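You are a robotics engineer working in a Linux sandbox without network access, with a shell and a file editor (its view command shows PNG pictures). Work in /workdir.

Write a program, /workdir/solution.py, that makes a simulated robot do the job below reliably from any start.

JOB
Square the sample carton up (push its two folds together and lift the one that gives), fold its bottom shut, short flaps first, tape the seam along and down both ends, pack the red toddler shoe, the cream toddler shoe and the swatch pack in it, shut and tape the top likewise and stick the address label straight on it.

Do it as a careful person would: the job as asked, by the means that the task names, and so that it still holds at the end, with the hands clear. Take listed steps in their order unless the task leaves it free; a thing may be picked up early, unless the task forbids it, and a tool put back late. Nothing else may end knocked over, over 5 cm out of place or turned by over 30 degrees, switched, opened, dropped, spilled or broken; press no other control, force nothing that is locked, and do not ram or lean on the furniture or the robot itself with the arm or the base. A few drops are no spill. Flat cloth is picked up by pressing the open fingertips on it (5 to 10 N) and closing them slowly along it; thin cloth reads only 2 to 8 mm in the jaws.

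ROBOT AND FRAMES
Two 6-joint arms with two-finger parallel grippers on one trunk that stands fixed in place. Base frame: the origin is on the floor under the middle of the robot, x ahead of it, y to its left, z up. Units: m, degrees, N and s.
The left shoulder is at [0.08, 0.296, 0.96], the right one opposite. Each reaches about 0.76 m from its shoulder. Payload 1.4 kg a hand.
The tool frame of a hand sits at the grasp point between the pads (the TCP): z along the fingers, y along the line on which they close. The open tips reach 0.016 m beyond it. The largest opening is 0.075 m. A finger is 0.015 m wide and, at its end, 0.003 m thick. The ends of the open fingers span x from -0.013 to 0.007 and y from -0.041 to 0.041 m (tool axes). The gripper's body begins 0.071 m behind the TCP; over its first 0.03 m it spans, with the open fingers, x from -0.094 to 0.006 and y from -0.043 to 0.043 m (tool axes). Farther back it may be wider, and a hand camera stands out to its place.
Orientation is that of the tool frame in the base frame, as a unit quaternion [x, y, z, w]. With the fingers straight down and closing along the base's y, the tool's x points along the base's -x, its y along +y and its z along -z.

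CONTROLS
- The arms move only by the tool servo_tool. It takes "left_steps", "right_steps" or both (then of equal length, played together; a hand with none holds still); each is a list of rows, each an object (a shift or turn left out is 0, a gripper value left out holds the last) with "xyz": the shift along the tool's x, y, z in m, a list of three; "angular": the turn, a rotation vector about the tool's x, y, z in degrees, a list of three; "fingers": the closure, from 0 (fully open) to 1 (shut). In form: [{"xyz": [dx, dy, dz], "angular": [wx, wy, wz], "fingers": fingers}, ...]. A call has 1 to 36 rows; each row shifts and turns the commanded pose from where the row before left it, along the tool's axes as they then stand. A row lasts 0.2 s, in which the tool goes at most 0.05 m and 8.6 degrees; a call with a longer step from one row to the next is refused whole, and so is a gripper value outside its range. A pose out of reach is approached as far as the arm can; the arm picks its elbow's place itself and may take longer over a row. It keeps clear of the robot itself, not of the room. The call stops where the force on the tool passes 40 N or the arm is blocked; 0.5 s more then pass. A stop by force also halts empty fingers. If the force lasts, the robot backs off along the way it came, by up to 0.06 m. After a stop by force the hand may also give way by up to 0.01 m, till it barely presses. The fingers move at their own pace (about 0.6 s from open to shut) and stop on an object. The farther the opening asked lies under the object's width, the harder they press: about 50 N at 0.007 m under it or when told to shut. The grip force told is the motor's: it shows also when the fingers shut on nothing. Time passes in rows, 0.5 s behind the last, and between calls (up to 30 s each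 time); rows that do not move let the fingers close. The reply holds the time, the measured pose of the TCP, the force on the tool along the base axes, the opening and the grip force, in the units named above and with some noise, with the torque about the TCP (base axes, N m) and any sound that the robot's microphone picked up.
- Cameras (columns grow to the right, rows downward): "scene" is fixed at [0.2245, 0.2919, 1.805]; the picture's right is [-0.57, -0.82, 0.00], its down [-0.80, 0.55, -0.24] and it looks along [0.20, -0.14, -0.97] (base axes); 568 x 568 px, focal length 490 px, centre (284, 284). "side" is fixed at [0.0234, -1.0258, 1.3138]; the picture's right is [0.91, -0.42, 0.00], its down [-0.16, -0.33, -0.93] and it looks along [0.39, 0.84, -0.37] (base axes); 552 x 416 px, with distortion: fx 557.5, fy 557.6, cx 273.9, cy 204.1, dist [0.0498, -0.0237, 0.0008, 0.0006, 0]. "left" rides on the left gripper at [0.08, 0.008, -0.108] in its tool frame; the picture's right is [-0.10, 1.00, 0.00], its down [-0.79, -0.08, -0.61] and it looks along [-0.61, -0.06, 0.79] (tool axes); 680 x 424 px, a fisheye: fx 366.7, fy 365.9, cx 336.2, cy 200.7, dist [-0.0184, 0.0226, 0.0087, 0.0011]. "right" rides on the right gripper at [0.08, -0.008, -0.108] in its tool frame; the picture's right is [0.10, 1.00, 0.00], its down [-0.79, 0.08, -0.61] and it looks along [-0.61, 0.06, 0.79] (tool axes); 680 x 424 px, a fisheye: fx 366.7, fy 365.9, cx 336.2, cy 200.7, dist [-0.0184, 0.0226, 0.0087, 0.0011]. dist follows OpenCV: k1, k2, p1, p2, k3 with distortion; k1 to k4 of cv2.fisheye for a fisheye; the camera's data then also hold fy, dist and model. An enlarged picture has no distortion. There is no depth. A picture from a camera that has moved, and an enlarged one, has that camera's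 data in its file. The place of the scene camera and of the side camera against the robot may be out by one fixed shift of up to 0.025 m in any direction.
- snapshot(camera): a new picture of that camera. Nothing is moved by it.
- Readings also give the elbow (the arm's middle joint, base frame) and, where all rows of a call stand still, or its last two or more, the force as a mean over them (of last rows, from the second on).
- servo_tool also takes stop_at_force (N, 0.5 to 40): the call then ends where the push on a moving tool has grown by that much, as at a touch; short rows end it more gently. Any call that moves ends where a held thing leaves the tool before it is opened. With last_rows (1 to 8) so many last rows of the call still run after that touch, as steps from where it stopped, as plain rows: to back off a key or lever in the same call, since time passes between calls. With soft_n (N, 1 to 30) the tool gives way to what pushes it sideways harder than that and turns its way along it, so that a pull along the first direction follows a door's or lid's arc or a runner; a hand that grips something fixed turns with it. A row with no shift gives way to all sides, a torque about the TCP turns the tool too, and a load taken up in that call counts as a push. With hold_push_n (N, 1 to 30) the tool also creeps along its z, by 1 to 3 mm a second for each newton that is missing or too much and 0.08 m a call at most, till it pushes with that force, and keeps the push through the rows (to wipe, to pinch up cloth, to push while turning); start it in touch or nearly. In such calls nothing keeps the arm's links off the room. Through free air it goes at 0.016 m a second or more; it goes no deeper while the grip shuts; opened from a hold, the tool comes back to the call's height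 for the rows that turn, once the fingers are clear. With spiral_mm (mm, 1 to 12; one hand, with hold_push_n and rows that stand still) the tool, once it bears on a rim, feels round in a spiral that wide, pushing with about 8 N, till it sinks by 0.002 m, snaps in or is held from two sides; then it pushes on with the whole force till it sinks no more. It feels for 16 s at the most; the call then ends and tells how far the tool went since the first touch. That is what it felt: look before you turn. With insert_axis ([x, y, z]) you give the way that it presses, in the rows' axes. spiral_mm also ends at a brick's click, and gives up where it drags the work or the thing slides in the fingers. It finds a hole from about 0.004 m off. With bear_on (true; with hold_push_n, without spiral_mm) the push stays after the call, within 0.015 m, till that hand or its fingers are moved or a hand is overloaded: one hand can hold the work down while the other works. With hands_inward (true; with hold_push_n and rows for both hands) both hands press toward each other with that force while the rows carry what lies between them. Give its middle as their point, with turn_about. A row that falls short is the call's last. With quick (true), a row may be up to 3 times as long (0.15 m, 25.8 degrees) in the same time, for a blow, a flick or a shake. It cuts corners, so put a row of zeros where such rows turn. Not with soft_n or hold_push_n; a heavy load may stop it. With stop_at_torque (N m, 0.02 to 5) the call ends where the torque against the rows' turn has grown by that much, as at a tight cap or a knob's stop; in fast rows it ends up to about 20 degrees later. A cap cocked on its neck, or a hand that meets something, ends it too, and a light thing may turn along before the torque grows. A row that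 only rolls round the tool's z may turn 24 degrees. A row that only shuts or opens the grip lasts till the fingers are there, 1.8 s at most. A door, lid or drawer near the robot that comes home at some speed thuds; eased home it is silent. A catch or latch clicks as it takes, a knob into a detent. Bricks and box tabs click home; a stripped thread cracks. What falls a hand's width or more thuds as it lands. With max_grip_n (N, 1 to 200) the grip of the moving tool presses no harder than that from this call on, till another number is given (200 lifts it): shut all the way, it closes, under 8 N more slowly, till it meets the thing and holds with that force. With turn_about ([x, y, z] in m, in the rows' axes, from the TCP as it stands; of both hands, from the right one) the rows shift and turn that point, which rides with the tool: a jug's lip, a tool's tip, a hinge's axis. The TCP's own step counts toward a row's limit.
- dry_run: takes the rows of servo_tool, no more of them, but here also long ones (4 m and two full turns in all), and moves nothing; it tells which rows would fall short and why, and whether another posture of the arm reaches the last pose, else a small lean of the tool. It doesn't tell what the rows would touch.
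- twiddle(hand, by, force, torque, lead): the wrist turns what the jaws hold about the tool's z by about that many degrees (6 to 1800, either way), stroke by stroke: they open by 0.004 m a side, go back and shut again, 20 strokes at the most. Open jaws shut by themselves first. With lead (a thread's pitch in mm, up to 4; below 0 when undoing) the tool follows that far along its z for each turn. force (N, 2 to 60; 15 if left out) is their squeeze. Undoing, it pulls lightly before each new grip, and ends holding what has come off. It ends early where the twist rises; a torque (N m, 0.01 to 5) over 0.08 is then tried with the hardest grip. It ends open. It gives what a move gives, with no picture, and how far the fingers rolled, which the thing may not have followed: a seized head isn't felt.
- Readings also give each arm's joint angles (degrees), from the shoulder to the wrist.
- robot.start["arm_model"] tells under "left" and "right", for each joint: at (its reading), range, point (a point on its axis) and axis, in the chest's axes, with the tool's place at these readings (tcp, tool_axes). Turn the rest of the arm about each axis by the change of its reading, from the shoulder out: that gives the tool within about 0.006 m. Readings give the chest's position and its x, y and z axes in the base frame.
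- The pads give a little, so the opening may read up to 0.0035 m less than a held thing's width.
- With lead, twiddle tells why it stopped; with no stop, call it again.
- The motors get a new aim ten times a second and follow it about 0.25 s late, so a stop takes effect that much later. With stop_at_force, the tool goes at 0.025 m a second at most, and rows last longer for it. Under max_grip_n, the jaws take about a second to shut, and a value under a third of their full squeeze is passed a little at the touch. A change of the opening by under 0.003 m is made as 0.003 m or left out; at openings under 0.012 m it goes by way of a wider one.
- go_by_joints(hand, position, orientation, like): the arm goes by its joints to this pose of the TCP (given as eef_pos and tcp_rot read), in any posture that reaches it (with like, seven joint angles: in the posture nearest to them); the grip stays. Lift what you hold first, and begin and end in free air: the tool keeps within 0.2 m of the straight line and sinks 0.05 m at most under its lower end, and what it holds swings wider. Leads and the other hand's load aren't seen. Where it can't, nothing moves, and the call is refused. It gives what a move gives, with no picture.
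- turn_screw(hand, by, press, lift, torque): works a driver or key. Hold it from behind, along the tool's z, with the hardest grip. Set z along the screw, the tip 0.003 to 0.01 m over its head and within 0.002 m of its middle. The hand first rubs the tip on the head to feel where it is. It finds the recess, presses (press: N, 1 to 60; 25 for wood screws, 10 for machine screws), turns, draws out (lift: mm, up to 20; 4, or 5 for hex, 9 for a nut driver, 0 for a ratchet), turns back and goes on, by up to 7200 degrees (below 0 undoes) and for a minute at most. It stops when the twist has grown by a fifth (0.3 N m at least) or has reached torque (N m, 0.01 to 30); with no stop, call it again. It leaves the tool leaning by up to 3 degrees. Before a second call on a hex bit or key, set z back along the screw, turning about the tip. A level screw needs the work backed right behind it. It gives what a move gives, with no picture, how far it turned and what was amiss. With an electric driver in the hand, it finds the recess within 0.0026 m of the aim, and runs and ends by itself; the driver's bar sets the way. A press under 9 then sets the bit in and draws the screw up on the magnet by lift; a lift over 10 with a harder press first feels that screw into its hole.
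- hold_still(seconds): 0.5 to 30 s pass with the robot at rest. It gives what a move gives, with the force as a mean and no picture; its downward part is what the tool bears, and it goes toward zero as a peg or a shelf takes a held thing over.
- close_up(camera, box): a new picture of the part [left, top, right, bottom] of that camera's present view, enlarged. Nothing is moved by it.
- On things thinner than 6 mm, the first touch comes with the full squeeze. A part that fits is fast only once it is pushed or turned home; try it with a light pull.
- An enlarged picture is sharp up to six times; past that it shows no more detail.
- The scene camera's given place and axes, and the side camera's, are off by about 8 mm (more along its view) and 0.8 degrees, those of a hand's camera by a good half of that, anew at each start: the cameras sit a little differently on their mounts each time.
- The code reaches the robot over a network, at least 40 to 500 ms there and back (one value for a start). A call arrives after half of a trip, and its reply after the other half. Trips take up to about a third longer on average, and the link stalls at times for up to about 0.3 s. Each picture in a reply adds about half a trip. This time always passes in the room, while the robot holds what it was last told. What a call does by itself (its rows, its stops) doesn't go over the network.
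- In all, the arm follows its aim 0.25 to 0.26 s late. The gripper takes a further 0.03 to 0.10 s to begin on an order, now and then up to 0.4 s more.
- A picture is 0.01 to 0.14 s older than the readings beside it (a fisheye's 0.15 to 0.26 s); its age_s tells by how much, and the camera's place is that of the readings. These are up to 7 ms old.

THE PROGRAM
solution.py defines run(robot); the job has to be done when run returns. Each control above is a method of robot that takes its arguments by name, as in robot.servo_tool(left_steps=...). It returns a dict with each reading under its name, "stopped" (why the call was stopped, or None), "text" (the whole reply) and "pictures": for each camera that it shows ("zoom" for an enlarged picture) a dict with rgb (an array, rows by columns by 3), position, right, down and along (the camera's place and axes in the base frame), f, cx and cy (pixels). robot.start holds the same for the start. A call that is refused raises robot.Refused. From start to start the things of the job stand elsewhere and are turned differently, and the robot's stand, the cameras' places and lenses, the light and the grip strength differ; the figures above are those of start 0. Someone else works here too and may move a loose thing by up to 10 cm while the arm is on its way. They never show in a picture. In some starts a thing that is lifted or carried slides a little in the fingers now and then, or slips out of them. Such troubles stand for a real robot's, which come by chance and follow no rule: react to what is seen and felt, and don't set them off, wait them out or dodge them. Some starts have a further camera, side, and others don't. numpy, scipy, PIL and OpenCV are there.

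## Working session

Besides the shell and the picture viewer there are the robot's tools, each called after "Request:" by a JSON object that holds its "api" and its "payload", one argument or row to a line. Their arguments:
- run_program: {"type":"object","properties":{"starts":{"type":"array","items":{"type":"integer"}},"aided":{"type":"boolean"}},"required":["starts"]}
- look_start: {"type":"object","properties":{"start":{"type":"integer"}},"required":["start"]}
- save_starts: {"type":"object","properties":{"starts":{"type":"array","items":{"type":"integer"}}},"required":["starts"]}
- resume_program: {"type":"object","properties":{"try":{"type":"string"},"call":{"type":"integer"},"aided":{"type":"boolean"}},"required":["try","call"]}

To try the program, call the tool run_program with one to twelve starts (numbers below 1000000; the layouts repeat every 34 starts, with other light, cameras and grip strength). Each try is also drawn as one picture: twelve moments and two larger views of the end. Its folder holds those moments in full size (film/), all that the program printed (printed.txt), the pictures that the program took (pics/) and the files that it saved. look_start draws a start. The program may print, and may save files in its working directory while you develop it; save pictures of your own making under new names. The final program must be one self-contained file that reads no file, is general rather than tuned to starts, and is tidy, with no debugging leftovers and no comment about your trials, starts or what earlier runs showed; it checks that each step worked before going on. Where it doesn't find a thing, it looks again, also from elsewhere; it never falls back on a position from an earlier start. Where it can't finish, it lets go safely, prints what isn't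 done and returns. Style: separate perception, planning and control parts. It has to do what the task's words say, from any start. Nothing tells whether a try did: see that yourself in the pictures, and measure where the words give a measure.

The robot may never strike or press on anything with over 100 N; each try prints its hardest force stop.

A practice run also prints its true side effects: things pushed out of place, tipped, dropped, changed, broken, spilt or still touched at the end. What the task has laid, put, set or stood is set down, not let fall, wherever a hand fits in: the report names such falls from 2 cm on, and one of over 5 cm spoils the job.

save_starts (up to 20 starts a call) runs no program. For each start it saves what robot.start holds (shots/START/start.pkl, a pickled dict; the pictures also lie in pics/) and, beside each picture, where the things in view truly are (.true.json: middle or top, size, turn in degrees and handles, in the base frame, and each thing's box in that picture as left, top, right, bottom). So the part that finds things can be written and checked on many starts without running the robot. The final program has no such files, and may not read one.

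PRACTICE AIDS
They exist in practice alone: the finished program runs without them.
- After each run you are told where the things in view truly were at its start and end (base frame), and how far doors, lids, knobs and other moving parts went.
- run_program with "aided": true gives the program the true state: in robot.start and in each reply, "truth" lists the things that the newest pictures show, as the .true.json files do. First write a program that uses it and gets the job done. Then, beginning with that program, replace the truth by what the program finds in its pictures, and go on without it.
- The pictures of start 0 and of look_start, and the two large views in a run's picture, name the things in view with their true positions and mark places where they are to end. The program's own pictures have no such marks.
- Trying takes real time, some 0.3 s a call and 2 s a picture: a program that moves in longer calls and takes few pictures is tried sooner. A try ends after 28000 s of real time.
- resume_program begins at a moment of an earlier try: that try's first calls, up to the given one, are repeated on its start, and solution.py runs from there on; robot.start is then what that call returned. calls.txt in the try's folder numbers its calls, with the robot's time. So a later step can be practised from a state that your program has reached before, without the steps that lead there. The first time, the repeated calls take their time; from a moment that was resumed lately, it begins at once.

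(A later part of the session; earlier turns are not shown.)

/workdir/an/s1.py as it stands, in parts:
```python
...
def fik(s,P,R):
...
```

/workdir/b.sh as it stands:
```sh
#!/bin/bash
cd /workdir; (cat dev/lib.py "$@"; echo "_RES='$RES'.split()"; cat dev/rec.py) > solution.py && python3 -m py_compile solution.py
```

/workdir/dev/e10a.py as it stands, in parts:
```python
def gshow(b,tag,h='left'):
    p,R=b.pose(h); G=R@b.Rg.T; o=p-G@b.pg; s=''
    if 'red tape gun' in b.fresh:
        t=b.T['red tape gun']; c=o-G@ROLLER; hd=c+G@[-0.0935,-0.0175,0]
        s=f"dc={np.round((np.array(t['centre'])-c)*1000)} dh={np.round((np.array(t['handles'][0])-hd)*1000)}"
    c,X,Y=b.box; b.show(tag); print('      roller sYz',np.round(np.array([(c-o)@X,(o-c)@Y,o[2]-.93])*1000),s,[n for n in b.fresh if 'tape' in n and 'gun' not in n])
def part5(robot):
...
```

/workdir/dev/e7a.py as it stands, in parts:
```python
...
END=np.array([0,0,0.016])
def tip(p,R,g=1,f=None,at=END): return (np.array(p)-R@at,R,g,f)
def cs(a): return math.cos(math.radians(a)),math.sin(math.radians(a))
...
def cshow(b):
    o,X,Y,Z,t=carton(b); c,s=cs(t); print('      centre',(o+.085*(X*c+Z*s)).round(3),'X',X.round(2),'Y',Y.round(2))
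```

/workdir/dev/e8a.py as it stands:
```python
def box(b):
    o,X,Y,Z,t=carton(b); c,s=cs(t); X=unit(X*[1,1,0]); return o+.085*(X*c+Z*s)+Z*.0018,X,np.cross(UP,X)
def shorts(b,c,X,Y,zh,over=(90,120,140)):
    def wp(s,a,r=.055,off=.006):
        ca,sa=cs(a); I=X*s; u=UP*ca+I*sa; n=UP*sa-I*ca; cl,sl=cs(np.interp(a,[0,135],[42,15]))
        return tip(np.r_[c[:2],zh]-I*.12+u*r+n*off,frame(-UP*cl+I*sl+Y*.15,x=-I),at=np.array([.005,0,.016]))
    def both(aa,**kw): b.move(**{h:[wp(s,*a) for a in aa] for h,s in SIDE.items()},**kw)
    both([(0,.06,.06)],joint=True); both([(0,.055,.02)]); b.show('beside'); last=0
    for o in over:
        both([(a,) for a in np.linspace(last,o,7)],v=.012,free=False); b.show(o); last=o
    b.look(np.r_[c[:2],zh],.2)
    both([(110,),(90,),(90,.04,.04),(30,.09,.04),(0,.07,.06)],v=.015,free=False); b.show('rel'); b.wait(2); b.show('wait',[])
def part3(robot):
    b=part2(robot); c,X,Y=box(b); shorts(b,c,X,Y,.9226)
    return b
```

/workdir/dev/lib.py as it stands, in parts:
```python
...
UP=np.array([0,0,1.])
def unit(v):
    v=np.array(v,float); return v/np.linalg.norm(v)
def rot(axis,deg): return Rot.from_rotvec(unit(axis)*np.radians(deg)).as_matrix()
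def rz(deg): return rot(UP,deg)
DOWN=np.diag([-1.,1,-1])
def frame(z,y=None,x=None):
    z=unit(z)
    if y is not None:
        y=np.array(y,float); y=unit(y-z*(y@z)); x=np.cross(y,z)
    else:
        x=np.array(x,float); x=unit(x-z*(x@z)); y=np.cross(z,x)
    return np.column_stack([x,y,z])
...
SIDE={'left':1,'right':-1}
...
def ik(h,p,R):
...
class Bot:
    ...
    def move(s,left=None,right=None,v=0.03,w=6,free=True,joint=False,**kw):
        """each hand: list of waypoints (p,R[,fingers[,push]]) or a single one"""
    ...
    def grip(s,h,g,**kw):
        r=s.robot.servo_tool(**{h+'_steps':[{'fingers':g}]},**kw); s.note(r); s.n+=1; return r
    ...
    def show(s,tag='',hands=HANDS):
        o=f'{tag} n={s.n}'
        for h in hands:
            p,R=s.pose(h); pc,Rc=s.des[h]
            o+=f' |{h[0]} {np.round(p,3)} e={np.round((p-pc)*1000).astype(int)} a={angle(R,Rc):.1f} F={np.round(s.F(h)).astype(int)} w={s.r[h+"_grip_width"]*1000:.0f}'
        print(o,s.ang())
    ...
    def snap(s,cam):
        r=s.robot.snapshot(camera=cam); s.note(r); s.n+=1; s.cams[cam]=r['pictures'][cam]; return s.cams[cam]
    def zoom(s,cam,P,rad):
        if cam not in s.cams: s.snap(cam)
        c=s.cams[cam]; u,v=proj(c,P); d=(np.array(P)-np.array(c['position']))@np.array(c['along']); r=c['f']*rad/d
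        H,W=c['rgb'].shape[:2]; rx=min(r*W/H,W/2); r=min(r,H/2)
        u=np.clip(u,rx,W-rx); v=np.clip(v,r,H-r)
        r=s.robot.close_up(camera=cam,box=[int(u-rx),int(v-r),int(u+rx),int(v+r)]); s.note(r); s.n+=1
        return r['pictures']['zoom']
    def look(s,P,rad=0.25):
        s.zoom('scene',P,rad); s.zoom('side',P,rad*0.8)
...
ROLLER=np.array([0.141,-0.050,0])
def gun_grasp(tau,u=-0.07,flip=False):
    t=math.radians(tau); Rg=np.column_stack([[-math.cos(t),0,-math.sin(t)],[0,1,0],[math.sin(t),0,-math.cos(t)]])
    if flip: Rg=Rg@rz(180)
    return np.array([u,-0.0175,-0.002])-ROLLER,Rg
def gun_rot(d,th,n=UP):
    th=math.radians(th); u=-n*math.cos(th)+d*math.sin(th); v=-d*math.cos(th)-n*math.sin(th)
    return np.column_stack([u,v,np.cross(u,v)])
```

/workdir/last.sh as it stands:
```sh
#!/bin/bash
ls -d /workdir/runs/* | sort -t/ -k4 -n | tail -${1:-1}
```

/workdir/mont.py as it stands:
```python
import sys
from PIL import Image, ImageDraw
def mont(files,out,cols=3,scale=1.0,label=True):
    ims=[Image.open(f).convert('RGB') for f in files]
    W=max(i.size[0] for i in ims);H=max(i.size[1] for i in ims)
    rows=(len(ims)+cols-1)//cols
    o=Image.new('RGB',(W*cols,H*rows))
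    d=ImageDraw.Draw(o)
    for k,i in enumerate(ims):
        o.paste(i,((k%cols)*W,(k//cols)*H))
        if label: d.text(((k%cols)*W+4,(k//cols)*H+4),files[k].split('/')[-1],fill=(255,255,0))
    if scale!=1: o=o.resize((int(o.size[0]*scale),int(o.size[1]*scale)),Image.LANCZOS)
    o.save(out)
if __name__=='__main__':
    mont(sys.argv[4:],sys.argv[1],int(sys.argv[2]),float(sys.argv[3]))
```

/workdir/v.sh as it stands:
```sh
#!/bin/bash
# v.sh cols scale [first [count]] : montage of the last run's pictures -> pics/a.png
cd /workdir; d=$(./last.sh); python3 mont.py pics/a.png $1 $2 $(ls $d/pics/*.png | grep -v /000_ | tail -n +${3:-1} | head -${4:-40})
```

```bash
cd /workdir; cat > an/s5.py <<'E'
import sys; sys.path.insert(0,'an')
from s1 import *
TH=np.arange(-85,46,5)
def score(s,pg,Rg,C,psi,t1,t2,depth=.05):
    d=rz(psi)@[1,0,0]; Gs=np.array([gun_rot(d,t) for t in TH]); R=Gs@Rg
    rel=np.array([-d*.134-UP*depth,-d*.134]+[d*x+UP*.012 for x in (-.11,-.055,0,.055,.11)]+[d*.134,d*.134-UP*depth])
    P=C[:,None,None]+rel[None,:,None]+(Gs@pg)[None,None]
    q,m=fik(s,P,np.broadcast_to(R,P.shape[:2]+R.shape))
    m[:,:2,TH<t1]=-99; m[:,-2:,TH>t2]=-99; m[:,2:-2,TH>35]=-99
    best=np.full(m[:,0].shape,99.)
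    for i in range(len(rel)):
        best=np.minimum(best,m[:,i])
        for j in range(1,len(TH)): best[:,j]=np.maximum(best[:,j],np.minimum(best[:,j-1],m[:,i,j]))
        for j in range(len(TH)-2,-1,-1): best[:,j]=np.maximum(best[:,j],np.minimum(best[:,j+1],m[:,i,j]))
    return best.max(1)
def grid(s,g,z,t1,t2,xs=np.arange(.34,.55,.04),ys=np.arange(.2,-.21,-.05)):
    C=np.array([[x,y,z] for x in xs for y in ys])
    S=np.array([score(s,*g,C,p,t1,t2) for p in range(0,360,5)]).reshape(72,len(xs),len(ys))
    for i,x in enumerate(xs): print('  %.2f'%x,' '.join('%3d@%3d(%3d)'%(S[:,i,j].max(),S[:,i,j].argmax()*5,S[18,i,j]) for j in range(len(ys))))
if __name__=='__main__':
    for z in (.93,.849):
      for tau in (0,10,20,30,40):
        C=np.array([[x,y,z] for x in np.arange(.34,.56,.02) for y in np.arange(-.2,.31,.02)]); pg,Rg=gun_grasp(tau,-.058)
        S=np.array([score(1,pg,Rg,C,p,0,-30) for p in range(0,360,5)]); i,j=np.unravel_index(S.argmax(),S.shape)
        print(z,tau,(S>3).sum(),'best %.1f'%S.max(),i*5,C[j][:2],'psis',[p*5 for p in range(72) if S[p].max()>3])
    for z in (.93,.849):
      for s,tau in ((1,0),(-1,0),(-1,20)):
        print('flip',z,s,tau); grid(s,gun_grasp(tau,-.045,True),z,5,-50)
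E
python3 an/s5.py
```

```text
0.93 0 0 best -62.0 0 [ 0.34 -0.2 ] psis []
0.93 10 17 best 8.0 140 [0.38 0.26] psis [115, 120, 125, 130, 135, 140, 145, 150]
0.93 20 4 best 6.2 135 [0.34 0.26] psis [125, 130, 135, 145]
0.93 30 0 best -2.1 145 [0.36 0.3 ] psis []
0.93 40 0 best -2.8 125 [0.46 0.26] psis []
0.849 0 0 best -54.2 145 [0.34 0.3 ] psis []
0.849 10 22 best 6.7 145 [0.4  0.26] psis [110, 115, 120, 125, 130, 135, 140, 145, 150]
0.849 20 42 best 8.3 140 [0.38 0.24] psis [105, 110, 115, 120, 125, 130, 135, 140, 145, 150]
0.849 30 33 best 9.8 145 [0.38 0.28] psis [110, 115, 120, 125, 130, 135, 140, 145, 150]
0.849 40 6 best 5.6 135 [0.36 0.22] psis [120, 125, 135, 145, 150]
flip 0.93 1 0
  0.34  26@ 80( 18)  29@ 70(  9)  32@ 60(  4)  33@ 50(  2)  36@ 40(  2)  39@ 35(  3)  42@ 30(-10)  46@ 30(-10)  49@ 30(-10)
  0.38  31@ 80( 22)  32@ 70( 14)  33@ 60(  9)  36@ 50(  6)  38@ 45(  6)  41@ 40(  7)  45@ 35(-10)  47@ 35(-10)  50@ 35(-10)
  0.42  34@ 75( 27)  34@ 65( 20)  36@ 60( 15)  37@ 55( 12)  40@ 45( 12)  42@ 45( -5)  47@ 40(-10)  49@ 40(-10)  45@ 40(-10)
  0.46  36@ 75( 31)  37@ 65( 27)  39@ 60( 22)  41@ 55( 20)  44@ 50( 19)  46@ 45(-10)  49@ 45(-10)  50@ 45(-10)  34@ 40(-10)
  0.50  39@ 75( 33)  40@ 70( 31)  41@ 60( 30)  43@ 55( 28)  45@ 55( 14)  50@ 50(-10)  50@ 50(-10)  37@ 45(-10)  21@ 45(-10)
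  0.54  43@ 75( 35)  44@ 70( 33)  45@ 65( 32)  48@ 60( 29)  49@ 55(-10)  51@ 55(-10)  40@ 55(-10)  28@ 50(-10) -10@  0(-10)
flip 0.93 -1 0
  0.34  50@150(-10)  46@145(-10)  42@140(-10)  38@140(-10)  36@135(-10)  33@135( 10)  32@130( 11)  28@125( 12)  26@120( 14)
  0.38  50@150(-10)  47@140(-10)  44@140(-10)  41@135(-10)  39@130(-10)  35@125( 14)  33@125( 15)  32@120( 17)  31@115( 19)
  0.42  43@145(-10)  51@140(-10)  47@135(-10)  43@130(-10)  40@125(-10)  37@120( 17)  35@115( 19)  34@110( 21)  33@105( 24)
  0.46  36@145(-10)  50@140(-10)  49@135(-10)  46@130(-10)  43@125(-10)  41@120( -1)  38@115( 23)  37@110( 26)  35@100( 29)
  0.50  20@140(-10)  39@140(-10)  50@135(-10)  48@125(-10)  46@120(-10)  43@115(-10)  42@110( 27)  41@105( 30)  39@100( 33)
  0.54 -10@ 60(-10)  27@135(-10)  40@135(-10)  49@130(-10)  50@120(-10)  48@115(-10)  46@110(  9)  44@105( 33)  42@100( 37)
flip 0.93 -1 20
  0.34  26@155(-29)  39@155(-27)  38@160(-26)  40@160(-24)  35@160(-22)  32@155(-19)  27@150(-16)  24@150(-12)  19@145( 10)
  0.38  18@150(-18)  33@150(-16)  39@150(-14)  39@155(-11)  38@150(-10)  35@150(-10)  33@145(-10)  29@140(-10)  27@135( 12)
  0.42 -10@ 90(-10)  26@145(-10)  36@140(-10)  40@145(-10)  40@145(-10)  39@145(-10)  36@140(-10)  34@135(-10)  32@130( 15)
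  0.46 -10@ 90(-10)   6@140(-10)  28@140(-10)  37@135(-10)  38@140(-10)  39@135(-10)  40@135(-10)  38@130(-10)  36@125( 18)
  0.50 -10@ 85(-10) -10@ 85(-10)  17@135(-10)  31@130(-10)  38@130(-10)  40@130(-10)  39@130(-10)  40@125(-10)  39@120( 20)
  0.54 -10@ 80(-10) -10@ 80(-10) -10@ 75(-10)  14@130(-10)  32@125(-10)  36@120(-10)  39@120(-10)  38@120(-10)  41@115(  3)
flip 0.849 1 0
  0.34  12@ 65( -1)  13@ 55( -5)  16@ 45( -9)  20@ 40(-12)  22@ 35(-13)  24@ 35(-11)  27@ 30(-10)  32@ 30(-10)  36@ 30(-10)
  0.38  15@ 65(  1)  17@ 55( -2)  20@ 50( -6)  22@ 45( -8)  23@ 40( -8)  26@ 40( -7)  29@ 35(-10)  34@ 35(-10)  38@ 30(-10)
  0.42  18@ 65(  4)  21@ 60(  0)  22@ 55( -2)  24@ 50( -3)  25@ 45( -4)  28@ 45( -3)  32@ 40(-10)  36@ 35(-10)  43@ 35(-10)
  0.46  22@ 70(  8)  23@ 65(  4)  24@ 60(  2)  26@ 55(  0)  28@ 50(  0)  31@ 45(  1)  35@ 45(-10)  40@ 40(-10)  44@ 40(-10)
  0.50  24@ 70( 12)  25@ 65(  9)  26@ 60(  6)  28@ 55(  5)  31@ 55(  5)  35@ 50(-10)  38@ 45(-10)  45@ 45(-10)  38@ 45(-10)
  0.54  28@ 75( 16)  29@ 70( 13)  31@ 65( 11)  32@ 60( 10)  35@ 55( 10)  38@ 55(-10)  45@ 50(-10)  41@ 50(-10)  13@ 50(-10)
flip 0.849 -1 0
  0.34  37@150(-10)  31@145(-10)  27@140(-10)  24@135(-10)  22@130(  2)  20@125( -2)  16@120( -3)  13@110(  0)  12@105(  5)
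  0.38  38@145(-10)  33@145(-10)  29@140(-10)  26@135(-10)  23@125(-10)  22@120(  3)  20@115(  1)  17@105(  4)  15@100(  9)
  0.42  43@145(-10)  37@140(-10)  32@135(-10)  28@130(-10)  26@125(-10)  24@120( 10)  22@110(  8)  21@105( 10)  19@100( 14)
  0.46  43@145(-10)  39@140(-10)  35@135(-10)  32@130(-10)  28@125(-10)  25@120( 18)  24@110( 16)  23@105( 17)  22@ 95( 20)
  0.50  32@140(-10)  43@135(-10)  39@130(-10)  34@125(-10)  31@120(-10)  28@115( -3)  27@110( 22)  26@105( 22)  24@100( 23)
  0.54  22@140(-10)  38@135(-10)  45@130(-10)  39@125(-10)  35@120(-10)  32@115(-10)  30@110( 24)  29@105( 24)  27@100( 25)
flip 0.849 -1 20
  0.34  40@155(-23)  43@160(-22)  42@160(-20)  40@160(-18)  35@155(-16)  30@150(-12)  25@145(-10)  22@140(  6)  18@135( 10)
  0.38  37@150(-13)  44@155(-11)  44@160(-10)  42@155(-10)  38@150(-10)  34@145(-10)  30@140(-10)  27@135( 11)  25@130( 12)
  0.42  26@150(-10)  40@145(-10)  44@150(-10)  44@150(-10)  40@150(-10)  38@145(-10)  34@135(-10)  31@130( 13)  30@125( 15)
  0.46  16@145(-10)  31@145(-10)  41@145(-10)  45@145(-10)  43@145(-10)  42@140(-10)  40@135(-10)  37@130( 16)  34@120( 18)
  0.50 -10@ 85(-10)  22@140(-10)  37@135(-10)  41@135(-10)  42@135(-10)  44@135(-10)  42@130(-10)  40@125(  8)  39@120( 20)
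  0.54 -10@ 80(-10) -10@ 75(-10)  22@135(-10)  41@130(-10)  42@130(-10)  44@130(-10)  44@130(-10)  44@125(-10)  43@120( 23)
```

```bash
cd /workdir
cat > an/s6.py <<'E'
import sys; sys.path.insert(0,'an')
from s1 import *
TH=np.arange(-82,-39,3)
def sc(pg,Rg,C,psi):
    d=rz(psi)@[1,0,0]; out=[]
    for rel,dth in (([d*x+UP*.012 for x in (-.015,.05,.11)],8),([d*.134-UP*.01,d*.134-UP*.06],-6)):
        ms=[]
        for e in (0,dth):
            Gs=np.array([gun_rot(d,t) for t in TH]); R=np.array([gun_rot(d,t+e) for t in TH])@Rg
            P=C+np.array(rel)[:,None]+(Gs@pg)[None]; q,m=fik(1,P,np.broadcast_to(R,P.shape[:1]+R.shape)); ms.append(m.min(0))
        m=np.minimum(*ms); out.append((m.max(),TH[m.argmax()]))
    return out
for tau in (10,20,30,40):
  for z in (.93,.849):
    print('tau',tau,'z',z)
    for c in ((.40,0),(.40,-.15),(.48,0),(.48,-.15)):
        print('  ',c,' | '.join('%d: %3d@%d %3d@%d'%((p,)+sum(sc(*gun_grasp(tau,-.058),np.array(c+(z,)),p),())) for p in (90,100,110,120)))
E
python3 an/s6.py
```

```text
tau 10 z 0.93
   (0.4, 0) 90:   3@-73   0@-64 | 100:   1@-70  -3@-55 | 110:   4@-64   0@-49 | 120:   5@-40   4@-40
   (0.4, -0.15) 90:  14@-82   6@-67 | 100:  14@-79   9@-64 | 110:   7@-40   7@-40 | 120: -30@-67 -27@-82
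   (0.48, 0) 90:  11@-82   4@-67 | 100:   9@-79   3@-64 | 110:   7@-73   3@-61 | 120:  12@-70   8@-55
   (0.48, -0.15) 90:  13@-82   8@-70 | 100:  14@-82   9@-67 | 110:  17@-82  14@-67 | 120:   5@-46   5@-40
tau 10 z 0.849
   (0.4, 0) 90:  -5@-64 -14@-46 | 100:  -5@-61 -12@-43 | 110:   0@-55  -2@-43 | 120:   5@-40   4@-40
   (0.4, -0.15) 90:   1@-70  -4@-52 | 100:   6@-67   1@-52 | 110:   7@-40   7@-40 | 120: -15@-64 -12@-55
   (0.48, 0) 90:   0@-70  -7@-55 | 100:   0@-67  -9@-49 | 110:   0@-67  -5@-49 | 120:   8@-64   5@-49
   (0.48, -0.15) 90:   5@-73   0@-58 | 100:   5@-70   0@-58 | 110:  11@-70   8@-58 | 120:   5@-40   5@-40
tau 20 z 0.93
   (0.4, 0) 90:   4@-76   0@-64 | 100:   2@-70  -2@-55 | 110:   8@-64   4@-46 | 120:  14@-40  13@-40
   (0.4, -0.15) 90:  12@-79   8@-67 | 100:  13@-73  11@-61 | 110:  17@-40  17@-40 | 120:   8@-58   9@-49
   (0.48, 0) 90:  10@-82   6@-70 | 100:   8@-79   5@-67 | 110:   6@-73   3@-58 | 120:  13@-64  11@-52
   (0.48, -0.15) 90:  13@-82  10@-70 | 100:  16@-82  10@-67 | 110:  20@-82  17@-67 | 120:  15@-43  14@-40
tau 20 z 0.849
   (0.4, 0) 90:  -1@-70 -10@-52 | 100:  -5@-61  -8@-46 | 110:   4@-52   0@-40 | 120:  14@-40  13@-40
   (0.4, -0.15) 90:   5@-70   0@-55 | 100:  10@-67   7@-55 | 110:  17@-40  17@-40 | 120:  12@-43  12@-40
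   (0.48, 0) 90:   1@-73  -4@-61 | 100:   1@-70  -4@-55 | 110:   2@-64   0@-52 | 120:  11@-55  10@-43
   (0.48, -0.15) 90:   6@-73   2@-61 | 100:   8@-73   4@-58 | 110:  15@-70  13@-58 | 120:  15@-40  14@-40
tau 30 z 0.93
   (0.4, 0) 90:   3@-82   2@-73 | 100:   2@-73  -2@-61 | 110:   8@-67   5@-49 | 120:  24@-40  23@-40
   (0.4, -0.15) 90:  10@-79   7@-67 | 100:  12@-70  10@-58 | 110:  27@-64  27@-49 | 120:  18@-46  18@-40
   (0.48, 0) 90:   7@-82   6@-76 | 100:   7@-79   5@-70 | 110:   6@-73   2@-58 | 120:  14@-64  12@-49
   (0.48, -0.15) 90:  13@-82  11@-73 | 100:  16@-82  13@-70 | 110:  18@-76  16@-64 | 120:  25@-43  24@-40
tau 30 z 0.849
   (0.4, 0) 90:  -3@-73  -7@-61 | 100:  -5@-64  -8@-49 | 110:   5@-52   0@-40 | 120:  24@-40  11@-40
   (0.4, -0.15) 90:   7@-73   2@-58 | 100:  10@-64   8@-52 | 110:  27@-52  27@-40 | 120:  20@-40  18@-40
   (0.48, 0) 90:   0@-76  -1@-67 | 100:   2@-73  -4@-58 | 110:   2@-64   0@-52 | 120:  12@-55  11@-40
   (0.48, -0.15) 90:   7@-76   3@-64 | 100:  10@-73   5@-58 | 110:  16@-70  15@-58 | 120:  25@-40  24@-40
tau 40 z 0.93
   (0.4, 0) 90:  -1@-82  -1@-76 | 100:   0@-79  -4@-67 | 110:   6@-70   3@-40 | 120:  30@-43  27@-40
   (0.4, -0.15) 90:  10@-79   6@-70 | 100:  11@-70   9@-58 | 110:  25@-64  25@-49 | 120:  27@-46  27@-40
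   (0.48, 0) 90:   1@-82   7@-79 | 100:   7@-82   4@-73 | 110:   5@-73   1@-61 | 120:  13@-67  11@-52
   (0.48, -0.15) 90:  11@-82   9@-73 | 100:  14@-82  12@-70 | 110:  17@-73  15@-61 | 120:  30@-43  31@-40
tau 40 z 0.849
   (0.4, 0) 90:  -6@-79  -9@-70 | 100:  -5@-70  -9@-58 | 110:   3@-40   3@-40 | 120:  30@-40   9@-40
   (0.4, -0.15) 90:   5@-73   1@-61 | 100:   8@-64   7@-52 | 110:  24@-52  24@-40 | 120:  29@-40  27@-40
   (0.48, 0) 90:   0@-82   0@-73 | 100:   0@-76  -4@-64 | 110:   0@-67  -1@-55 | 120:  11@-55  10@-40
   (0.48, -0.15) 90:   7@-79   4@-67 | 100:   9@-73   6@-61 | 110:  15@-67  14@-55 | 120:  30@-40  31@-40
```

```bash
cd /workdir; cat an/lay.py; python3 - <<'E'
import sys; sys.path.insert(0,'an')
import json,glob,numpy as np
for s in range(34):
    T={}
    for f in glob.glob(f'shots/{s}/pics/*.true.json'):
        t=json.load(open(f))
        for x in (t if isinstance(t,list) else t.get('things')): T[x['name']+(str(x['size'][2]) if 'shoe' in x['name'] else '')]=x
    f=lambda k: '%5.2f %5.2f %4d'%(*T[k]['centre'][:2],T[k]['yaw']) if k in T else '       -        '
    print('%2d'%s,'C',f('sample carton'),'|G',f('red tape gun'),'|F',f('label feeder'),'|R',f('toddler shoe0.044'),'|W',f('toddler shoe0.045'),'|S',f('swatch pack'))
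E
```

```text
import sys,glob,json,pickle; sys.path.insert(0,'dev')
from lib import *
import cv2
def truth(s):
    T={}
    for f in glob.glob(f'shots/{s}/pics/*.true.json'):
        d=json.load(open(f))
        for t in (d if isinstance(d,list) else d.get('things',d)):
            n=t['name']
            if n=='toddler shoe': n='red shoe' if t['size'][2]<0.0445 else 'cream shoe'
            T[n.replace('sample carton ','')]=t
    return T
def rect(p,z,x0,x1,y0,y1,res):
    X,Y=np.meshgrid(np.arange(x1,x0,-res),np.arange(y1,y0,-res),indexing='ij')
    u,v=proj(p,np.stack([X,Y,0*X+z],-1)); return cv2.remap(np.array(p['rgb'],np.uint8),u.astype('f4'),v.astype('f4'),cv2.INTER_LINEAR)
if __name__=='__main__':
  ims=[]
  for s in range(34):
    p=pickle.load(open(f'shots/{s}/start.pkl','rb'))['pictures']['scene']
    im=rect(p,0.74,0.1,0.95,-0.62,0.66,0.0045)[...,::-1].copy(); cv2.putText(im,str(s),(2,14),0,.5,(0,255,255),2)
    for x in (.3,.5,.7):
        for y in (-.3,0,.3): cv2.circle(im,(int((.66-y)/.0045),int((.95-x)/.0045)),1,(0,255,0),-1)
    ims.append(im)
  ims+=[ims[0]*0]*2
  cv2.imwrite('pics/a.png',np.vstack([np.hstack(ims[i:i+6]) for i in range(0,36,6)]))
 0 C        -         |G  0.49  0.26   16 |F  0.53 -0.32  -84 |R  0.40  0.37    8 |W  0.40  0.51   98 |S  0.49  0.47 -108
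 1 C        -         |G  0.43  0.11    4 |F        -         |R  0.37  0.26   -2 |W  0.34  0.36  159 |S  0.55  0.31 -155
 2 C        -         |G  0.51  0.14    8 |F  0.43 -0.44 -103 |R  0.45  0.27   -1 |W  0.41  0.41  123 |S  0.65  0.28 -148
 3 C        -         |G  0.42  0.13    7 |F  0.37 -0.45  -93 |R  0.34  0.25   -1 |W  0.40  0.39  -99 |S  0.49  0.27  -94
 4 C        -         |G        -         |F        -         |R  0.53  0.36 -160 |W  0.54  0.51  174 |S  0.67  0.37 -167
 5 C  0.48 -0.04  -91 |G  0.50  0.15    9 |F  0.47 -0.43  -91 |R  0.40  0.42    2 |W  0.38  0.32   11 |S  0.58  0.35   60
 6 C  0.33 -0.03  -90 |G  0.41  0.15    9 |F        -         |R  0.43  0.28   -4 |W  0.47  0.44  127 |S  0.31  0.47 -150
 7 C        -         |G        -         |F        -         |R  0.40  0.51 -162 |W  0.42  0.39 -142 |S  0.62  0.43  -39
 8 C        -         |G        -         |F  0.37 -0.35  -91 |R  0.32  0.35    1 |W  0.54  0.47  -95 |S  0.45  0.46 -164
 9 C        -         |G        -         |F  0.38 -0.45  -98 |R  0.39  0.26   -6 |W  0.56  0.30  -11 |S  0.37  0.37 -173
10 C  0.35 -0.08  -97 |G  0.41  0.11    4 |F  0.31 -0.44  -93 |R  0.32  0.30  175 |W  0.48  0.31   55 |S  0.62  0.23   16
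11 C  0.47 -0.03  -99 |G  0.47  0.16   14 |F        -         |R  0.38  0.33   -4 |W  0.40  0.45  105 |S  0.60  0.44  135
12 C  0.40 -0.02  -79 |G  0.43  0.18   13 |F  0.54 -0.41  -92 |R  0.43  0.33    5 |W  0.31  0.41  174 |S  0.66  0.31   22
13 C        -         |G  0.42  0.23   12 |F  0.55 -0.35 -114 |R  0.31  0.38    2 |W  0.29  0.52  -63 |S  0.49  0.48  136
14 C        -         |G  0.51  0.16    3 |F  0.41 -0.41  -97 |R  0.44  0.29   -5 |W  0.57  0.35  166 |S  0.43  0.47   52
15 C  0.37 -0.03  -79 |G  0.45  0.15    7 |F        -         |R  0.65  0.37    7 |W  0.30  0.41   74 |S  0.40  0.34   37
16 C  0.43 -0.05  -88 |G  0.43  0.16   11 |F  0.46 -0.43  -95 |R  0.35  0.29    3 |W  0.28  0.42   75 |S  0.55  0.35  -28
17 C  0.41 -0.03  -86 |G        -         |F  0.42 -0.40  -88 |R  0.49  0.31   -1 |W  0.45  0.43   82 |S  0.62  0.40  119
18 C        -         |G        -         |F  0.44 -0.44  -94 |R  0.42  0.26   -2 |W  0.51  0.39  136 |S  0.64  0.30  -94
19 C        -         |G        -         |F  0.42 -0.39  -66 |R  0.41  0.35    2 |W  0.43  0.48 -149 |S  0.58  0.45   51
20 C        -         |G        -         |F  0.37 -0.43 -115 |R  0.52  0.39    7 |W  0.48  0.29  -10 |S  0.63  0.28  -14
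21 C        -         |G  0.44  0.26   19 |F  0.56 -0.30 -110 |R  0.37  0.40   19 |W  0.38  0.57 -112 |S  0.52  0.48   26
22 C  0.38 -0.09  -97 |G        -         |F  0.44 -0.47 -122 |R  0.33  0.42  -54 |W  0.52  0.45  161 |S  0.54  0.32 -171
23 C        -         |G  0.47  0.15   10 |F  0.45 -0.42  -90 |R  0.39  0.27    2 |W  0.36  0.42  -87 |S  0.52  0.39 -117
24 C        -         |G        -         |F  0.54 -0.33  -83 |R  0.40  0.36    9 |W  0.34  0.50  -35 |S  0.51  0.42  116
25 C  0.46 -0.13  -79 |G  0.50  0.09   -7 |F        -         |R  0.40  0.22    5 |W  0.37  0.37   76 |S  0.57  0.24  -36
26 C  0.40 -0.06 -109 |G        -         |F        -         |R  0.34  0.26   -6 |W  0.38  0.35  152 |S  0.58  0.32 -162
27 C  0.44  0.05  -80 |G  0.45  0.24   13 |F  0.51 -0.32  -87 |R  0.36  0.35    5 |W  0.31  0.50   77 |S  0.59  0.42 -163
28 C        -         |G  0.44  0.26   16 |F  0.38 -0.31  -72 |R  0.36  0.42 -171 |W  0.41  0.54 -136 |S  0.57  0.50  -94
29 C  0.42 -0.05  -77 |G  0.42  0.17   12 |F        -         |R  0.29  0.32   15 |W  0.34  0.43  160 |S  0.48  0.40  -76
30 C  0.45 -0.05 -100 |G        -         |F  0.37 -0.45 -104 |R  0.35  0.47   89 |W  0.61  0.46 -174 |S  0.65  0.34   78
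31 C  0.46 -0.04 -101 |G        -         |F  0.52 -0.44  -73 |R  0.41  0.33   -8 |W  0.68  0.41 -156 |S  0.45  0.51   17
32 C  0.43 -0.01  -66 |G  0.46  0.19   15 |F        -         |R  0.46  0.35   17 |W  0.31  0.36  -65 |S  0.42  0.45   -6
33 C        -         |G  0.48  0.16    5 |F  0.41 -0.42  -95 |R  0.41  0.28   -3 |W  0.39  0.43    3 |S  0.65  0.36  126
```

```bash
cd /workdir; python3 an/lay.py
```

```text
(no output)
```

View /workdir/pics/a.png

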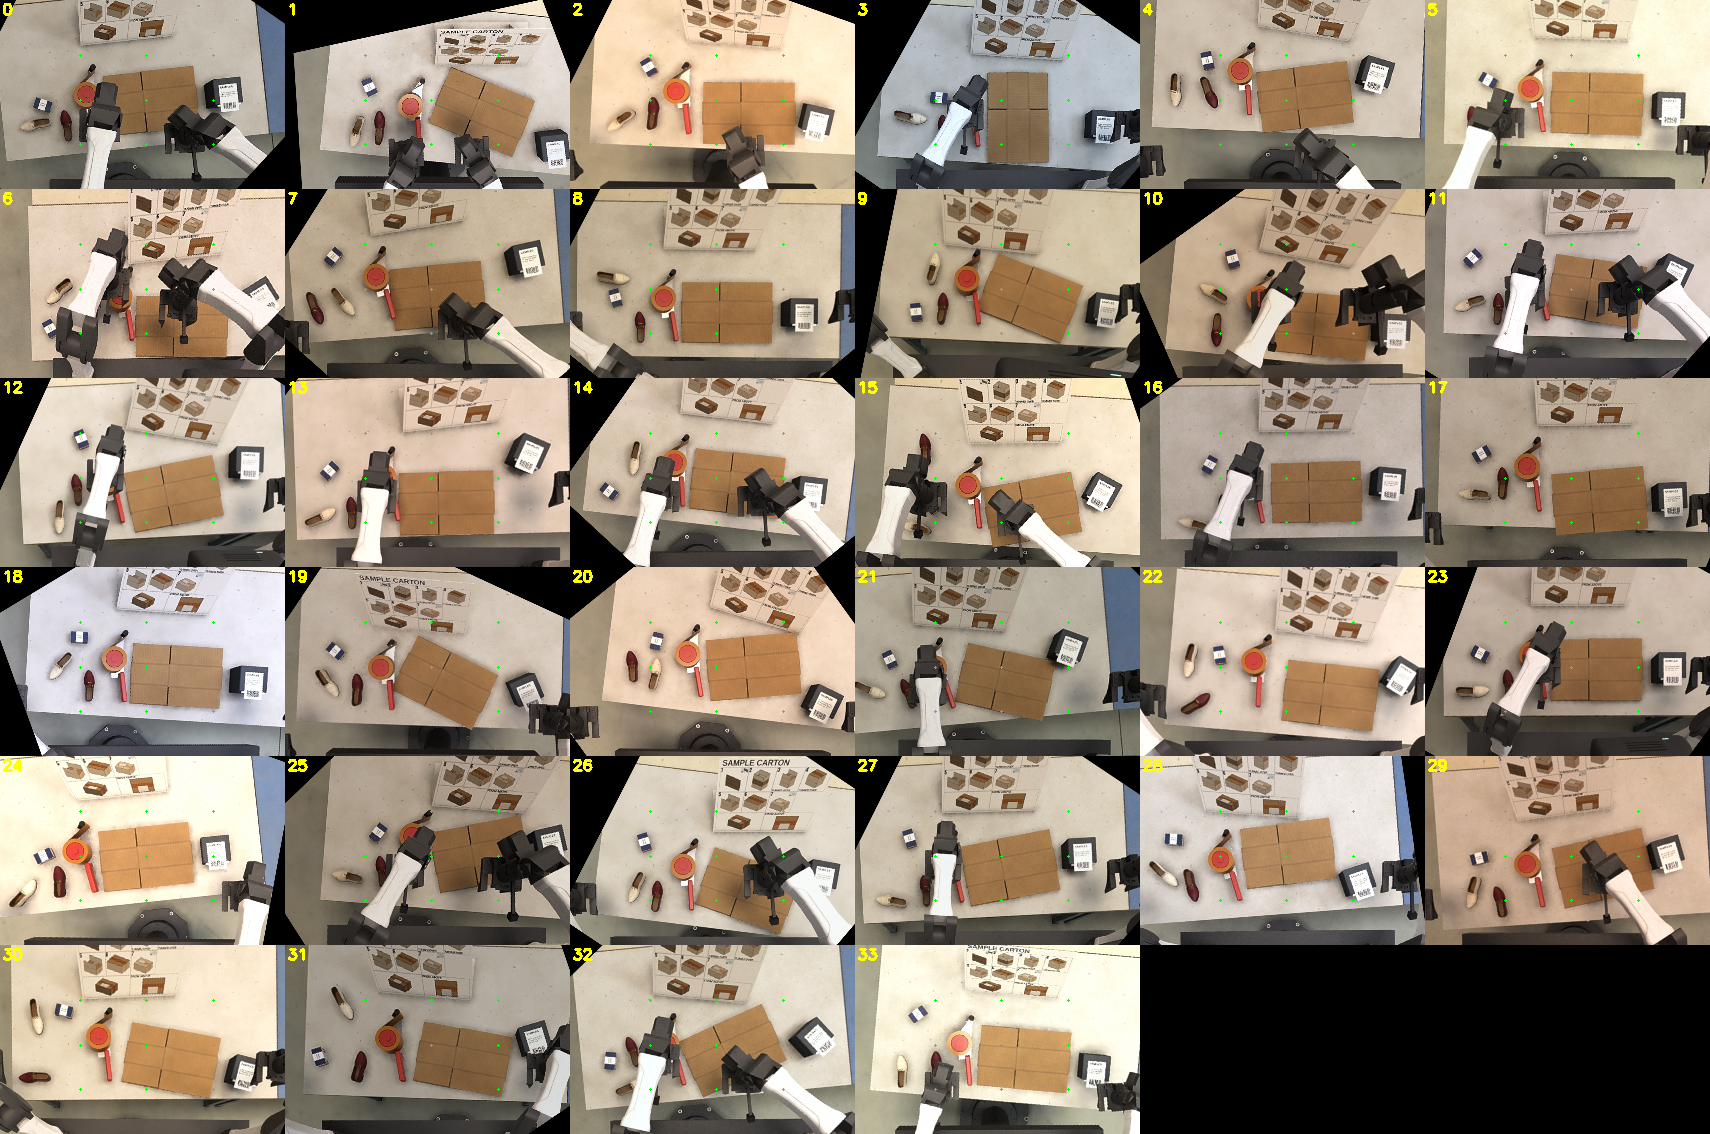

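```bash
cd /workdir; cat > dev/e11a.py <<'E'
def gun_back(b,p,R):
    pg,Rg=b.pg,b.Rg; b.at['left']=np.zeros(3)
    b.move(left=(p+UP*.2+[-.05,.05,0],R),joint=True); b.move(left=[(p+UP*.1,R),(p+UP*.015,R)],v=.015); gshow(b,'back')
    for k in (3,2,1,0):
        b.load['left']=(1.35*k,Rg.T@(np.array([0.02,0,0])-ROLLER-pg)); b.move(left=(p+UP*.002*k,R),free=False)
    b.load['left']=None; gshow(b,'down'); b.grip('left',.5); b.move(left=[(p+UP*.1,R),(p+UP*.2+[-.05,.05,0],R)]); gshow(b,'off')
def spin(b,c,X,to,z,f=8):
    b.at['left']=b.at['right']=END
    def wp(s,t,gap,ff,dz=0):
        a=180*t; Y=rz(-a)@np.cross(UP,X); I=Y*s; cc=np.r_[(c+(to-c)*min(1,t*5))[:2],z+dz]; cl,sl=cs(30)
        Xr=rz(-a)@X*s; out=unit([.3,-s,0])
        zz=unit(-UP+out*.45+I*.3)
        return tip(cc-I*(.089+gap),frame(zz,x=-Xr if 0 else Xr*(1 if s>0 else 1)*SG[s]),1,I*ff)
    def both(*aa,**kw): b.move(**{h:[wp(s,*a) for a in aa] for h,s in SIDE.items()},**kw)
    for h,s in SIDE.items(): print(h,[ik(h,*wp(s,t,0,0)[:2]).round() for t in (0,.5,1)])
    both((0,.03,0,.08),joint=True); both((0,.02,0)); b.show('beside'); both((0,0,0),(0,0,f/2),(0,0,f),v=.007,free=False); b.show('squeeze')
    for t0 in (0,.25,.5,.75):
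        both(*[(t,0,f) for t in t0+np.arange(1,10)/36],w=6,free=False); b.show(t0); cshow(b); b.zoom('side',to,.2)
    both((1,0,0),(1,.03,0),(1,.03,0,.08),v=.012,free=False); b.show('free'); cshow(b)
SG={1:1,-1:-1}
def part7(robot):
    b=part5(robot); c,X,Y=b.box; top=b.top; pg,Rg=b.pg,b.Rg
    def gp(s,z,th,f,y=0,yaw=0):
        G=gun_rot(rz(yaw)@-X,th); return (top-X*s+Y*y+UP*z+G@pg,G@Rg,1,f)
    def go(tag,*a,look=False,v=.006,free=False,right=None):
        b.move(left=[gp(*x) for x in a],right=right,v=v,w=3,free=free); gshow(b,tag)
        if look==2: b.look(top,.1)
    O=UP*0
    go('press',(0,.012,-68,UP*0),(0,.012,-68,-UP*8))
    go('roll',(.06,.012,-68,-UP*8),look=2)
    go('roll',(.11,.012,-68,-UP*8))
    go('round',(.11,.008,-68,-UP*4),(.11,.014,-68,O),(.145,.014,-68,O),(.145,-.018,-68,O),right=(None,None,None,-UP*17))
    go('press',(.134,-.018,-68,O),(.134,-.018,-68,X*4),(.134,-.018,-68,X*8),right=[(None,None,None,-UP*17-X*f) for f in (0,2.5,5)])
    for z in (-.035,-.05,-.065,-.08): go(z,(.134,z,-65,X*8))
    go('off',(.134,-.08,-65,X*4),(.134,-.08,-65,O),(.15,-.075,-68,O),right=[(None,None,None,-UP*17-X*f) for f in (2.5,0)])
    for s in (.2,.22,.24,.26): go('away',(s,-.06,-70-(s-.17)*100,O),v=.015)
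    go('up',(.25,.05,-78,O),v=.02)
    G=rz(10); o=np.array([.502,.16,.769])+G@ROLLER; gun_back(b,o+G@pg,G@Rg)
    b.move(right=(None,None,None,-UP*7),free=False); b.move(right=(b.des['right'][0]+UP*.04,None,None,O),v=.005,free=False)
    return b
E
cat > dev/x.py <<'E'
def run(robot):
    b=part7(robot); c,X,Y=box(b); spin(b,c,X,np.array([.43,-.11,0.88]),.895); b.look([.43,-.2,.9],.15)
E
RES="runs/028_start5 104" ./b.sh dev/e7a.py dev/e8a.py dev/e9a.py dev/e10a.py dev/e11a.py dev/x.py; python3 an/fake.py 2>&1 | grep -A1 -E '!|Error|line|sim|^left|^right' | cut -c1-170
```

```text
   ! 104 ['heard: rip, rip']
roll n=104 |l [0.438 0.217 1.039] e=[-4 -3 -8] a=2.0 F=[ 2 -3  2] w=22 |r [ 0.403 -0.153  0.942] e=[10 -4 -1] a=2.8 F=[-3  0 12] w=56 W88 B[101 97 90 90] T[? 0 -1 3]
--
sim time 47.400000000000034
Traceback (most recent call last):
  File "/workdir/an/fake.py", line 25, in <module>
    try: m.run(r)
--
  File "/workdir/solution.py", line 434, in run
    def run(robot): _run(_Rec(robot,_RES))
--
  File "/workdir/solution.py", line 407, in run
    b=part7(robot); c,X,Y=box(b); spin(b,c,X,np.array([.43,-.11,0.88]),.895); b.look([.43,-.2,.9],.15)
--
  File "/workdir/solution.py", line 380, in spin
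    for h,s in SIDE.items(): print(h,[ik(h,*wp(s,t,0,0)[:2]).round() for t in (0,.5,1)])
--
AttributeError: 'NoneType' object has no attribute 'round'
```

```bash
cd /workdir; cat > dev/x.py <<'E'
def run(robot):
    b=part7(robot); c,X,Y=box(b); b.at['right']=np.zeros(3)
    b.move(left=(np.array([.42,.16,.90]),frame([0,-.1,-1],x=[0,1,0])),right=[(b.des['right'][0]+X*.12,None),([.37,-.43,.88],rot([0,1,0],-20)@DOWN)],joint=True)
    b.snap('left'); b.snap('right'); b.look([.44,-.43,.8],.09)
E
RES="runs/028_start5 104" ./b.sh dev/e7a.py dev/e8a.py dev/e9a.py dev/e10a.py dev/e11a.py dev/x.py; python3 an/fake.py 2>&1 | grep -A1 -E '!|Error|line|sim|^left|^right' | cut -c1-170
```

```text
   ! 104 ['heard: rip, rip']
roll n=104 |l [0.438 0.217 1.039] e=[-4 -3 -8] a=2.0 F=[ 2 -3  2] w=22 |r [ 0.403 -0.153  0.942] e=[10 -4 -1] a=2.8 F=[-3  0 12] w=56 W88 B[101 97 90 90] T[? 0 -1 3]
--
sim time 54.900000000000034
```

Request:
{"api": "resume_program", "payload": {
  "try": "runs/028_start5",
  "call": 104,
  "aided": true
}}

```text
start 5: the program ran to its end; ended at 286 s after 27 calls; force stops 0; side effects: none; picture: runs/032_start5/film.png
truly, at the start (base frame, m): sample carton middle [0.483, -0.041, 0.742], turned -91.0 degrees; toddler shoe middle [0.395, 0.424, 0.762], turned 2.0 degrees; sample carton inside top [0.439, -0.04, 0.828], turned -91.0 degrees; toddler shoe middle [0.384, 0.321, 0.763], turned 11.0 degrees; swatch pack middle [0.578, 0.352, 0.752], turned 60.0 degrees; address label middle [0.439, -0.43, 0.815], turned -91.0 degrees; label feeder middle [0.465, -0.43, 0.777], turned -91.0 degrees; red tape gun middle [0.502, 0.148, 0.769], turned 9.0 degrees; sample carton left bottom flap middle [0.394, -0.003, 0.749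], turned to 0.0 degrees (shut 90.0, open 0.0); sample carton right bottom flap middle [0.388, -0.243, 0.745], turned to -0.0 degrees (shut 90.0, open 0.0); sample carton back bottom flap middle [0.385, -0.208, 0.752], turned to 0.0 degrees (shut 90.0, open 0.0); sample carton front bottom flap middle [0.389, -0.038, 0.742], turned to 0.0 degrees (shut 90.0, open 0.0); sample carton left wall middle [0.484, -0.006, 0.749], turned to 2.0 degrees (shut 90.0, open 0.0); sample carton right wall middle [0.478, -0.246, 0.745], turned to 2.0 degrees (shut 90.0, open 0.0); sample carton back wall middle [0.479, -0.211, 0.752], turned to 178.0 degrees (shut 90.0, open 0.0); sample carton left top flap middle [0.574, -0.008, 0.749], turned to 0.0 degrees (shut 90.0, open 0.0)
truly, at the end (base frame, m): sample carton middle [0.317, -0.05, 0.876], turned -97.0 degrees; toddler shoe middle [0.395, 0.424, 0.762], turned 2.0 degrees; sample carton inside top [0.403, -0.061, 0.921], turned -97.0 degrees; toddler shoe middle [0.384, 0.321, 0.763], turned 11.0 degrees; swatch pack middle [0.578, 0.352, 0.752], turned 60.0 degrees; address label middle [0.439, -0.43, 0.815], turned -91.0 degrees; sample carton left wall middle [0.418, 0.057, 0.876], turned to 87.8 degrees (shut 90.0, open 0.0); sample carton left bottom flap middle [0.411, 0.015, 0.915], turned to 100.7 degrees (shut 90.0, open 0.0); label feeder middle [0.465, -0.43, 0.777], turned -91.0 degrees; sample carton left top flap middle [0.418, 0.057, 0.787], turned to -0.0 degrees (shut 90.0, open 0.0); red tape gun middle [0.506, 0.158, 0.769], turned 10.0 degrees; sample carton front bottom flap middle [0.359, -0.055, 0.927], turned to 90.4 degrees (shut 90.0, open 0.0); sample carton back bottom flap middle [0.445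, -0.073, 0.927], turned to 90.4 degrees (shut 90.0, open 0.0); sample carton back wall middle [0.488, -0.078, 0.876], turned to 92.2 degrees (shut 90.0, open 0.0); sample carton right wall middle [0.387, -0.185, 0.876], turned to 87.8 degrees (shut 90.0, open 0.0); sample carton front top flap middle [0.317, -0.05, 0.783], turned to 0.6 degrees (shut 90.0, open 0.0)
truly, parts that move: sample carton left bottom flap turns from 90 (shut) to 0 (open) degrees: 0 at the start, 0 to 100.7 on the way, 100.7 at the end; sample carton right bottom flap turns from 90 (shut) to 0 (open) degrees: -0 at the start, -0 to 97.3 on the way, 97.3 at the end; sample carton back bottom flap turns from 90 (shut) to 0 (open) degrees: 0 at the start, 0 to 90.5 on the way, 90.4 at the end; sample carton front bottom flap turns from 90 (shut) to 0 (open) degrees: 0 at the start, 0 to 90.5 on the way, 90.4 at the end; sample carton left wall turns from 90 (shut) to 0 (open) degrees: 2 at the start, 2 to 87.8 on the way, 87.8 at the end; sample carton right wall turns from 90 (shut) to 0 (open) degrees: 2 at the start, 2 to 87.8 on the way, 87.8 at the end; sample carton back wall turns from 90 (shut) to 0 (open) degrees: 178 at the start, 92.2 to 178 on the way, 92.2 at the end; sample carton left top flap turns from 90 (shut) to 0 (open) degrees: 0 at the start, 0 to 0 on the way, -0 at the end
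15   0.942] e=[ 9 -1 -1] a=2.9 F=[-2 -5 15] w=56 W88 B[101 97 90 90] T[? 0 -1 ?]
      roller sYz [129.  -3. -60.] dc=[3. 2. 3.] dh=[-5.  2.  5.] []
-0.08 n=110 |l [0.442 0.234 0.968] e=[-3 -4  5] a=1.4 F=[ 2  6 -1] w=22 |r [ 0.402 -0.15   0.942] e=[ 9 -1 -1] a=2.9 F=[-2 -4 15] w=56 W88 B[101 97 90 90] T[? 0 -1 ?]
      roller sYz [129.  -4. -74.] dc=[3. 1. 3.] dh=[-5.  2.  5.] []
off n=111 |l [0.445 0.26  0.961] e=[-2  1  2] a=0.5 F=[-3  0 -2] w=22 |r [ 0.403 -0.153  0.942] e=[10 -5 -2] a=2.8 F=[ 0  1 14] w=56 W88 B[101 97 90 90] T[? 0 -1 ?]
      roller sYz [151.  -3. -74.] dc=[ 1. -3.  3.] dh=[-5. -2.  5.] []
away n=112 |l [0.453 0.319 0.964] e=[-2  1  5] a=1.3 F=[-2 -2 -2] w=22 |r [ 0.403 -0.153  0.942] e=[10 -5 -2] a=2.8 F=[-2 -1 15] w=56 W88 B[101 97 90 90] T[? 0 -1 ?]
      roller sYz [203.  -2. -59.] dc=[ 1. -2.  4.] dh=[-5. -2.  5.] []
   ! 113 ['heard: snap']
away n=113 |l [0.455 0.342 0.951] e=[-3  2 -2] a=0.7 F=[-2 -1 -2] w=22 |r [ 0.403 -0.153  0.942] e=[10 -5 -2] a=2.8 F=[ 0  1 15] w=56 W88 B[101 97 90 90] T[? 0 -1 ?]
      roller sYz [222.  -4. -63.] dc=[ 1. -1.  3.] dh=[-5. -1.  5.] []
away n=114 |l [0.458 0.365 0.942] e=[-3  3 -4] a=1.4 F=[-1 -1 -2] w=22 |r [ 0.403 -0.153  0.942] e=[10 -5 -2] a=2.8 F=[-1  0 14] w=56 W88 B[101 97 90 90] T[? 0 -1 ?]
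      roller sYz [243.  -6. -65.] dc=[ 1. -2.  4.] dh=[-4. -1.  5.] []
away n=115 |l [0.462 0.388 0.933] e=[-2  2 -7] a=2.1 F=[-1 -2 -1] w=22 |r [ 0.403 -0.153  0.942] e=[10 -5 -2] a=2.8 F=[-2  0 15] w=56 W88 B[101 97 90 90] T[? 0 -1 ?]
      roller sYz [262.  -4. -66.] dc=[ 1. -1.  3.] dh=[-4. -1.  5.] []
up n=116 |l [0.461 0.373 1.062] e=[-1 -1  8] a=2.1 F=[-1  0 -7] w=22 |r [ 0.403 -0.153  0.942] e=[10 -5 -2] a=2.8 F=[-2  2 16] w=56 W88 B[101 97 90 90] T[? 0 -1 ?]
      roller sYz [252.  -1.  52.] dc=[-1.  0.  3.] dh=[-7.  1.  5.] []
back n=118 |l [0.448 0.132 0.782] e=[0 0 0] a=0.6 F=[ 0  0 -3] w=22 |r [ 0.403 -0.153  0.942] e=[10 -5 -2] a=2.9 F=[-2  0 15] w=56 W88 B[101 97 90 90] T[0 0 ? ?]
      roller sYz [ 227.  218. -145.] dc=[ 0. -1. -5.] dh=[0. 0. 0.] []
down n=122 |l [0.451 0.131 0.77 ] e=[ 3 -2  3] a=1.7 F=[-2  0  2] w=22 |r [ 0.403 -0.153  0.941] e=[10 -5 -2] a=2.9 F=[-2  1 14] w=56 W88 B[101 97 90 90] T[0 0 ? ?]
      roller sYz [ 225.  222. -152.] dc=[ 1. -2. -4.] dh=[ 1. -0.  1.] []
off n=124 |l [0.396 0.183 0.964] e=[-2  1 -3] a=1.3 F=[0 0 0] w=38 |r [ 0.403 -0.153  0.941] e=[10 -5 -2] a=2.9 F=[-1  0 15] w=56 W88 B[101 97 90 90] T[0 0 -1 ?]
      roller sYz [267. 160.  31.]  []
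```

```bash
cd /workdir; ./v.sh 2 0.8 1; cat $(./last.sh)/printed.txt | sed -E 's/\|r .*//; s/\|l \[[^]]*\]//; s/w=22.*//; s/dh=.*//' | tr -d '\n' | sed -E 's/(dc=\[[^]]*\])/\1\n/g' | tr -s ' ' | head -7
```

```text
==== live from call 104 ! 104 ['heard: rip, rip']roll n=104 e=[-4 -3 -8] a=2.0 F=[ 2 -3 2] roller sYz [108. -9. 3.] dc=[-3. -3. 7.]
 round n=105 e=[-1 -1 2] a=1.1 F=[ 0 -1 -2] roller sYz [145. -2. -19.] dc=[-0. -3. 4.]
 ! 106 ['heard: rip']press n=106 e=[-2 -4 6] a=1.4 F=[ 4 8 -4] roller sYz [129. -3. -11.] dc=[1. 2. 3.]
 ! 107 ['heard: rip']-0.035 n=107 e=[ 0 -4 8] a=2.0 F=[1 8 0] roller sYz [129. -1. -26.] dc=[2. 1. 4.]
 ! 108 ['heard: rip']-0.05 n=108 e=[-1 -4 6] a=1.7 F=[1 7 0] roller sYz [129. -3. -43.] dc=[3. 1. 3.]
 -0.065 n=109 e=[-1 -4 4] a=1.6 F=[1 8 0] roller sYz [129. -3. -60.] dc=[3. 2. 3.]
 -0.08 n=110 e=[-3 -4 5] a=1.4 F=[ 2 6 -1] roller sYz [129. -4. -74.] dc=[3. 1. 3.]
```

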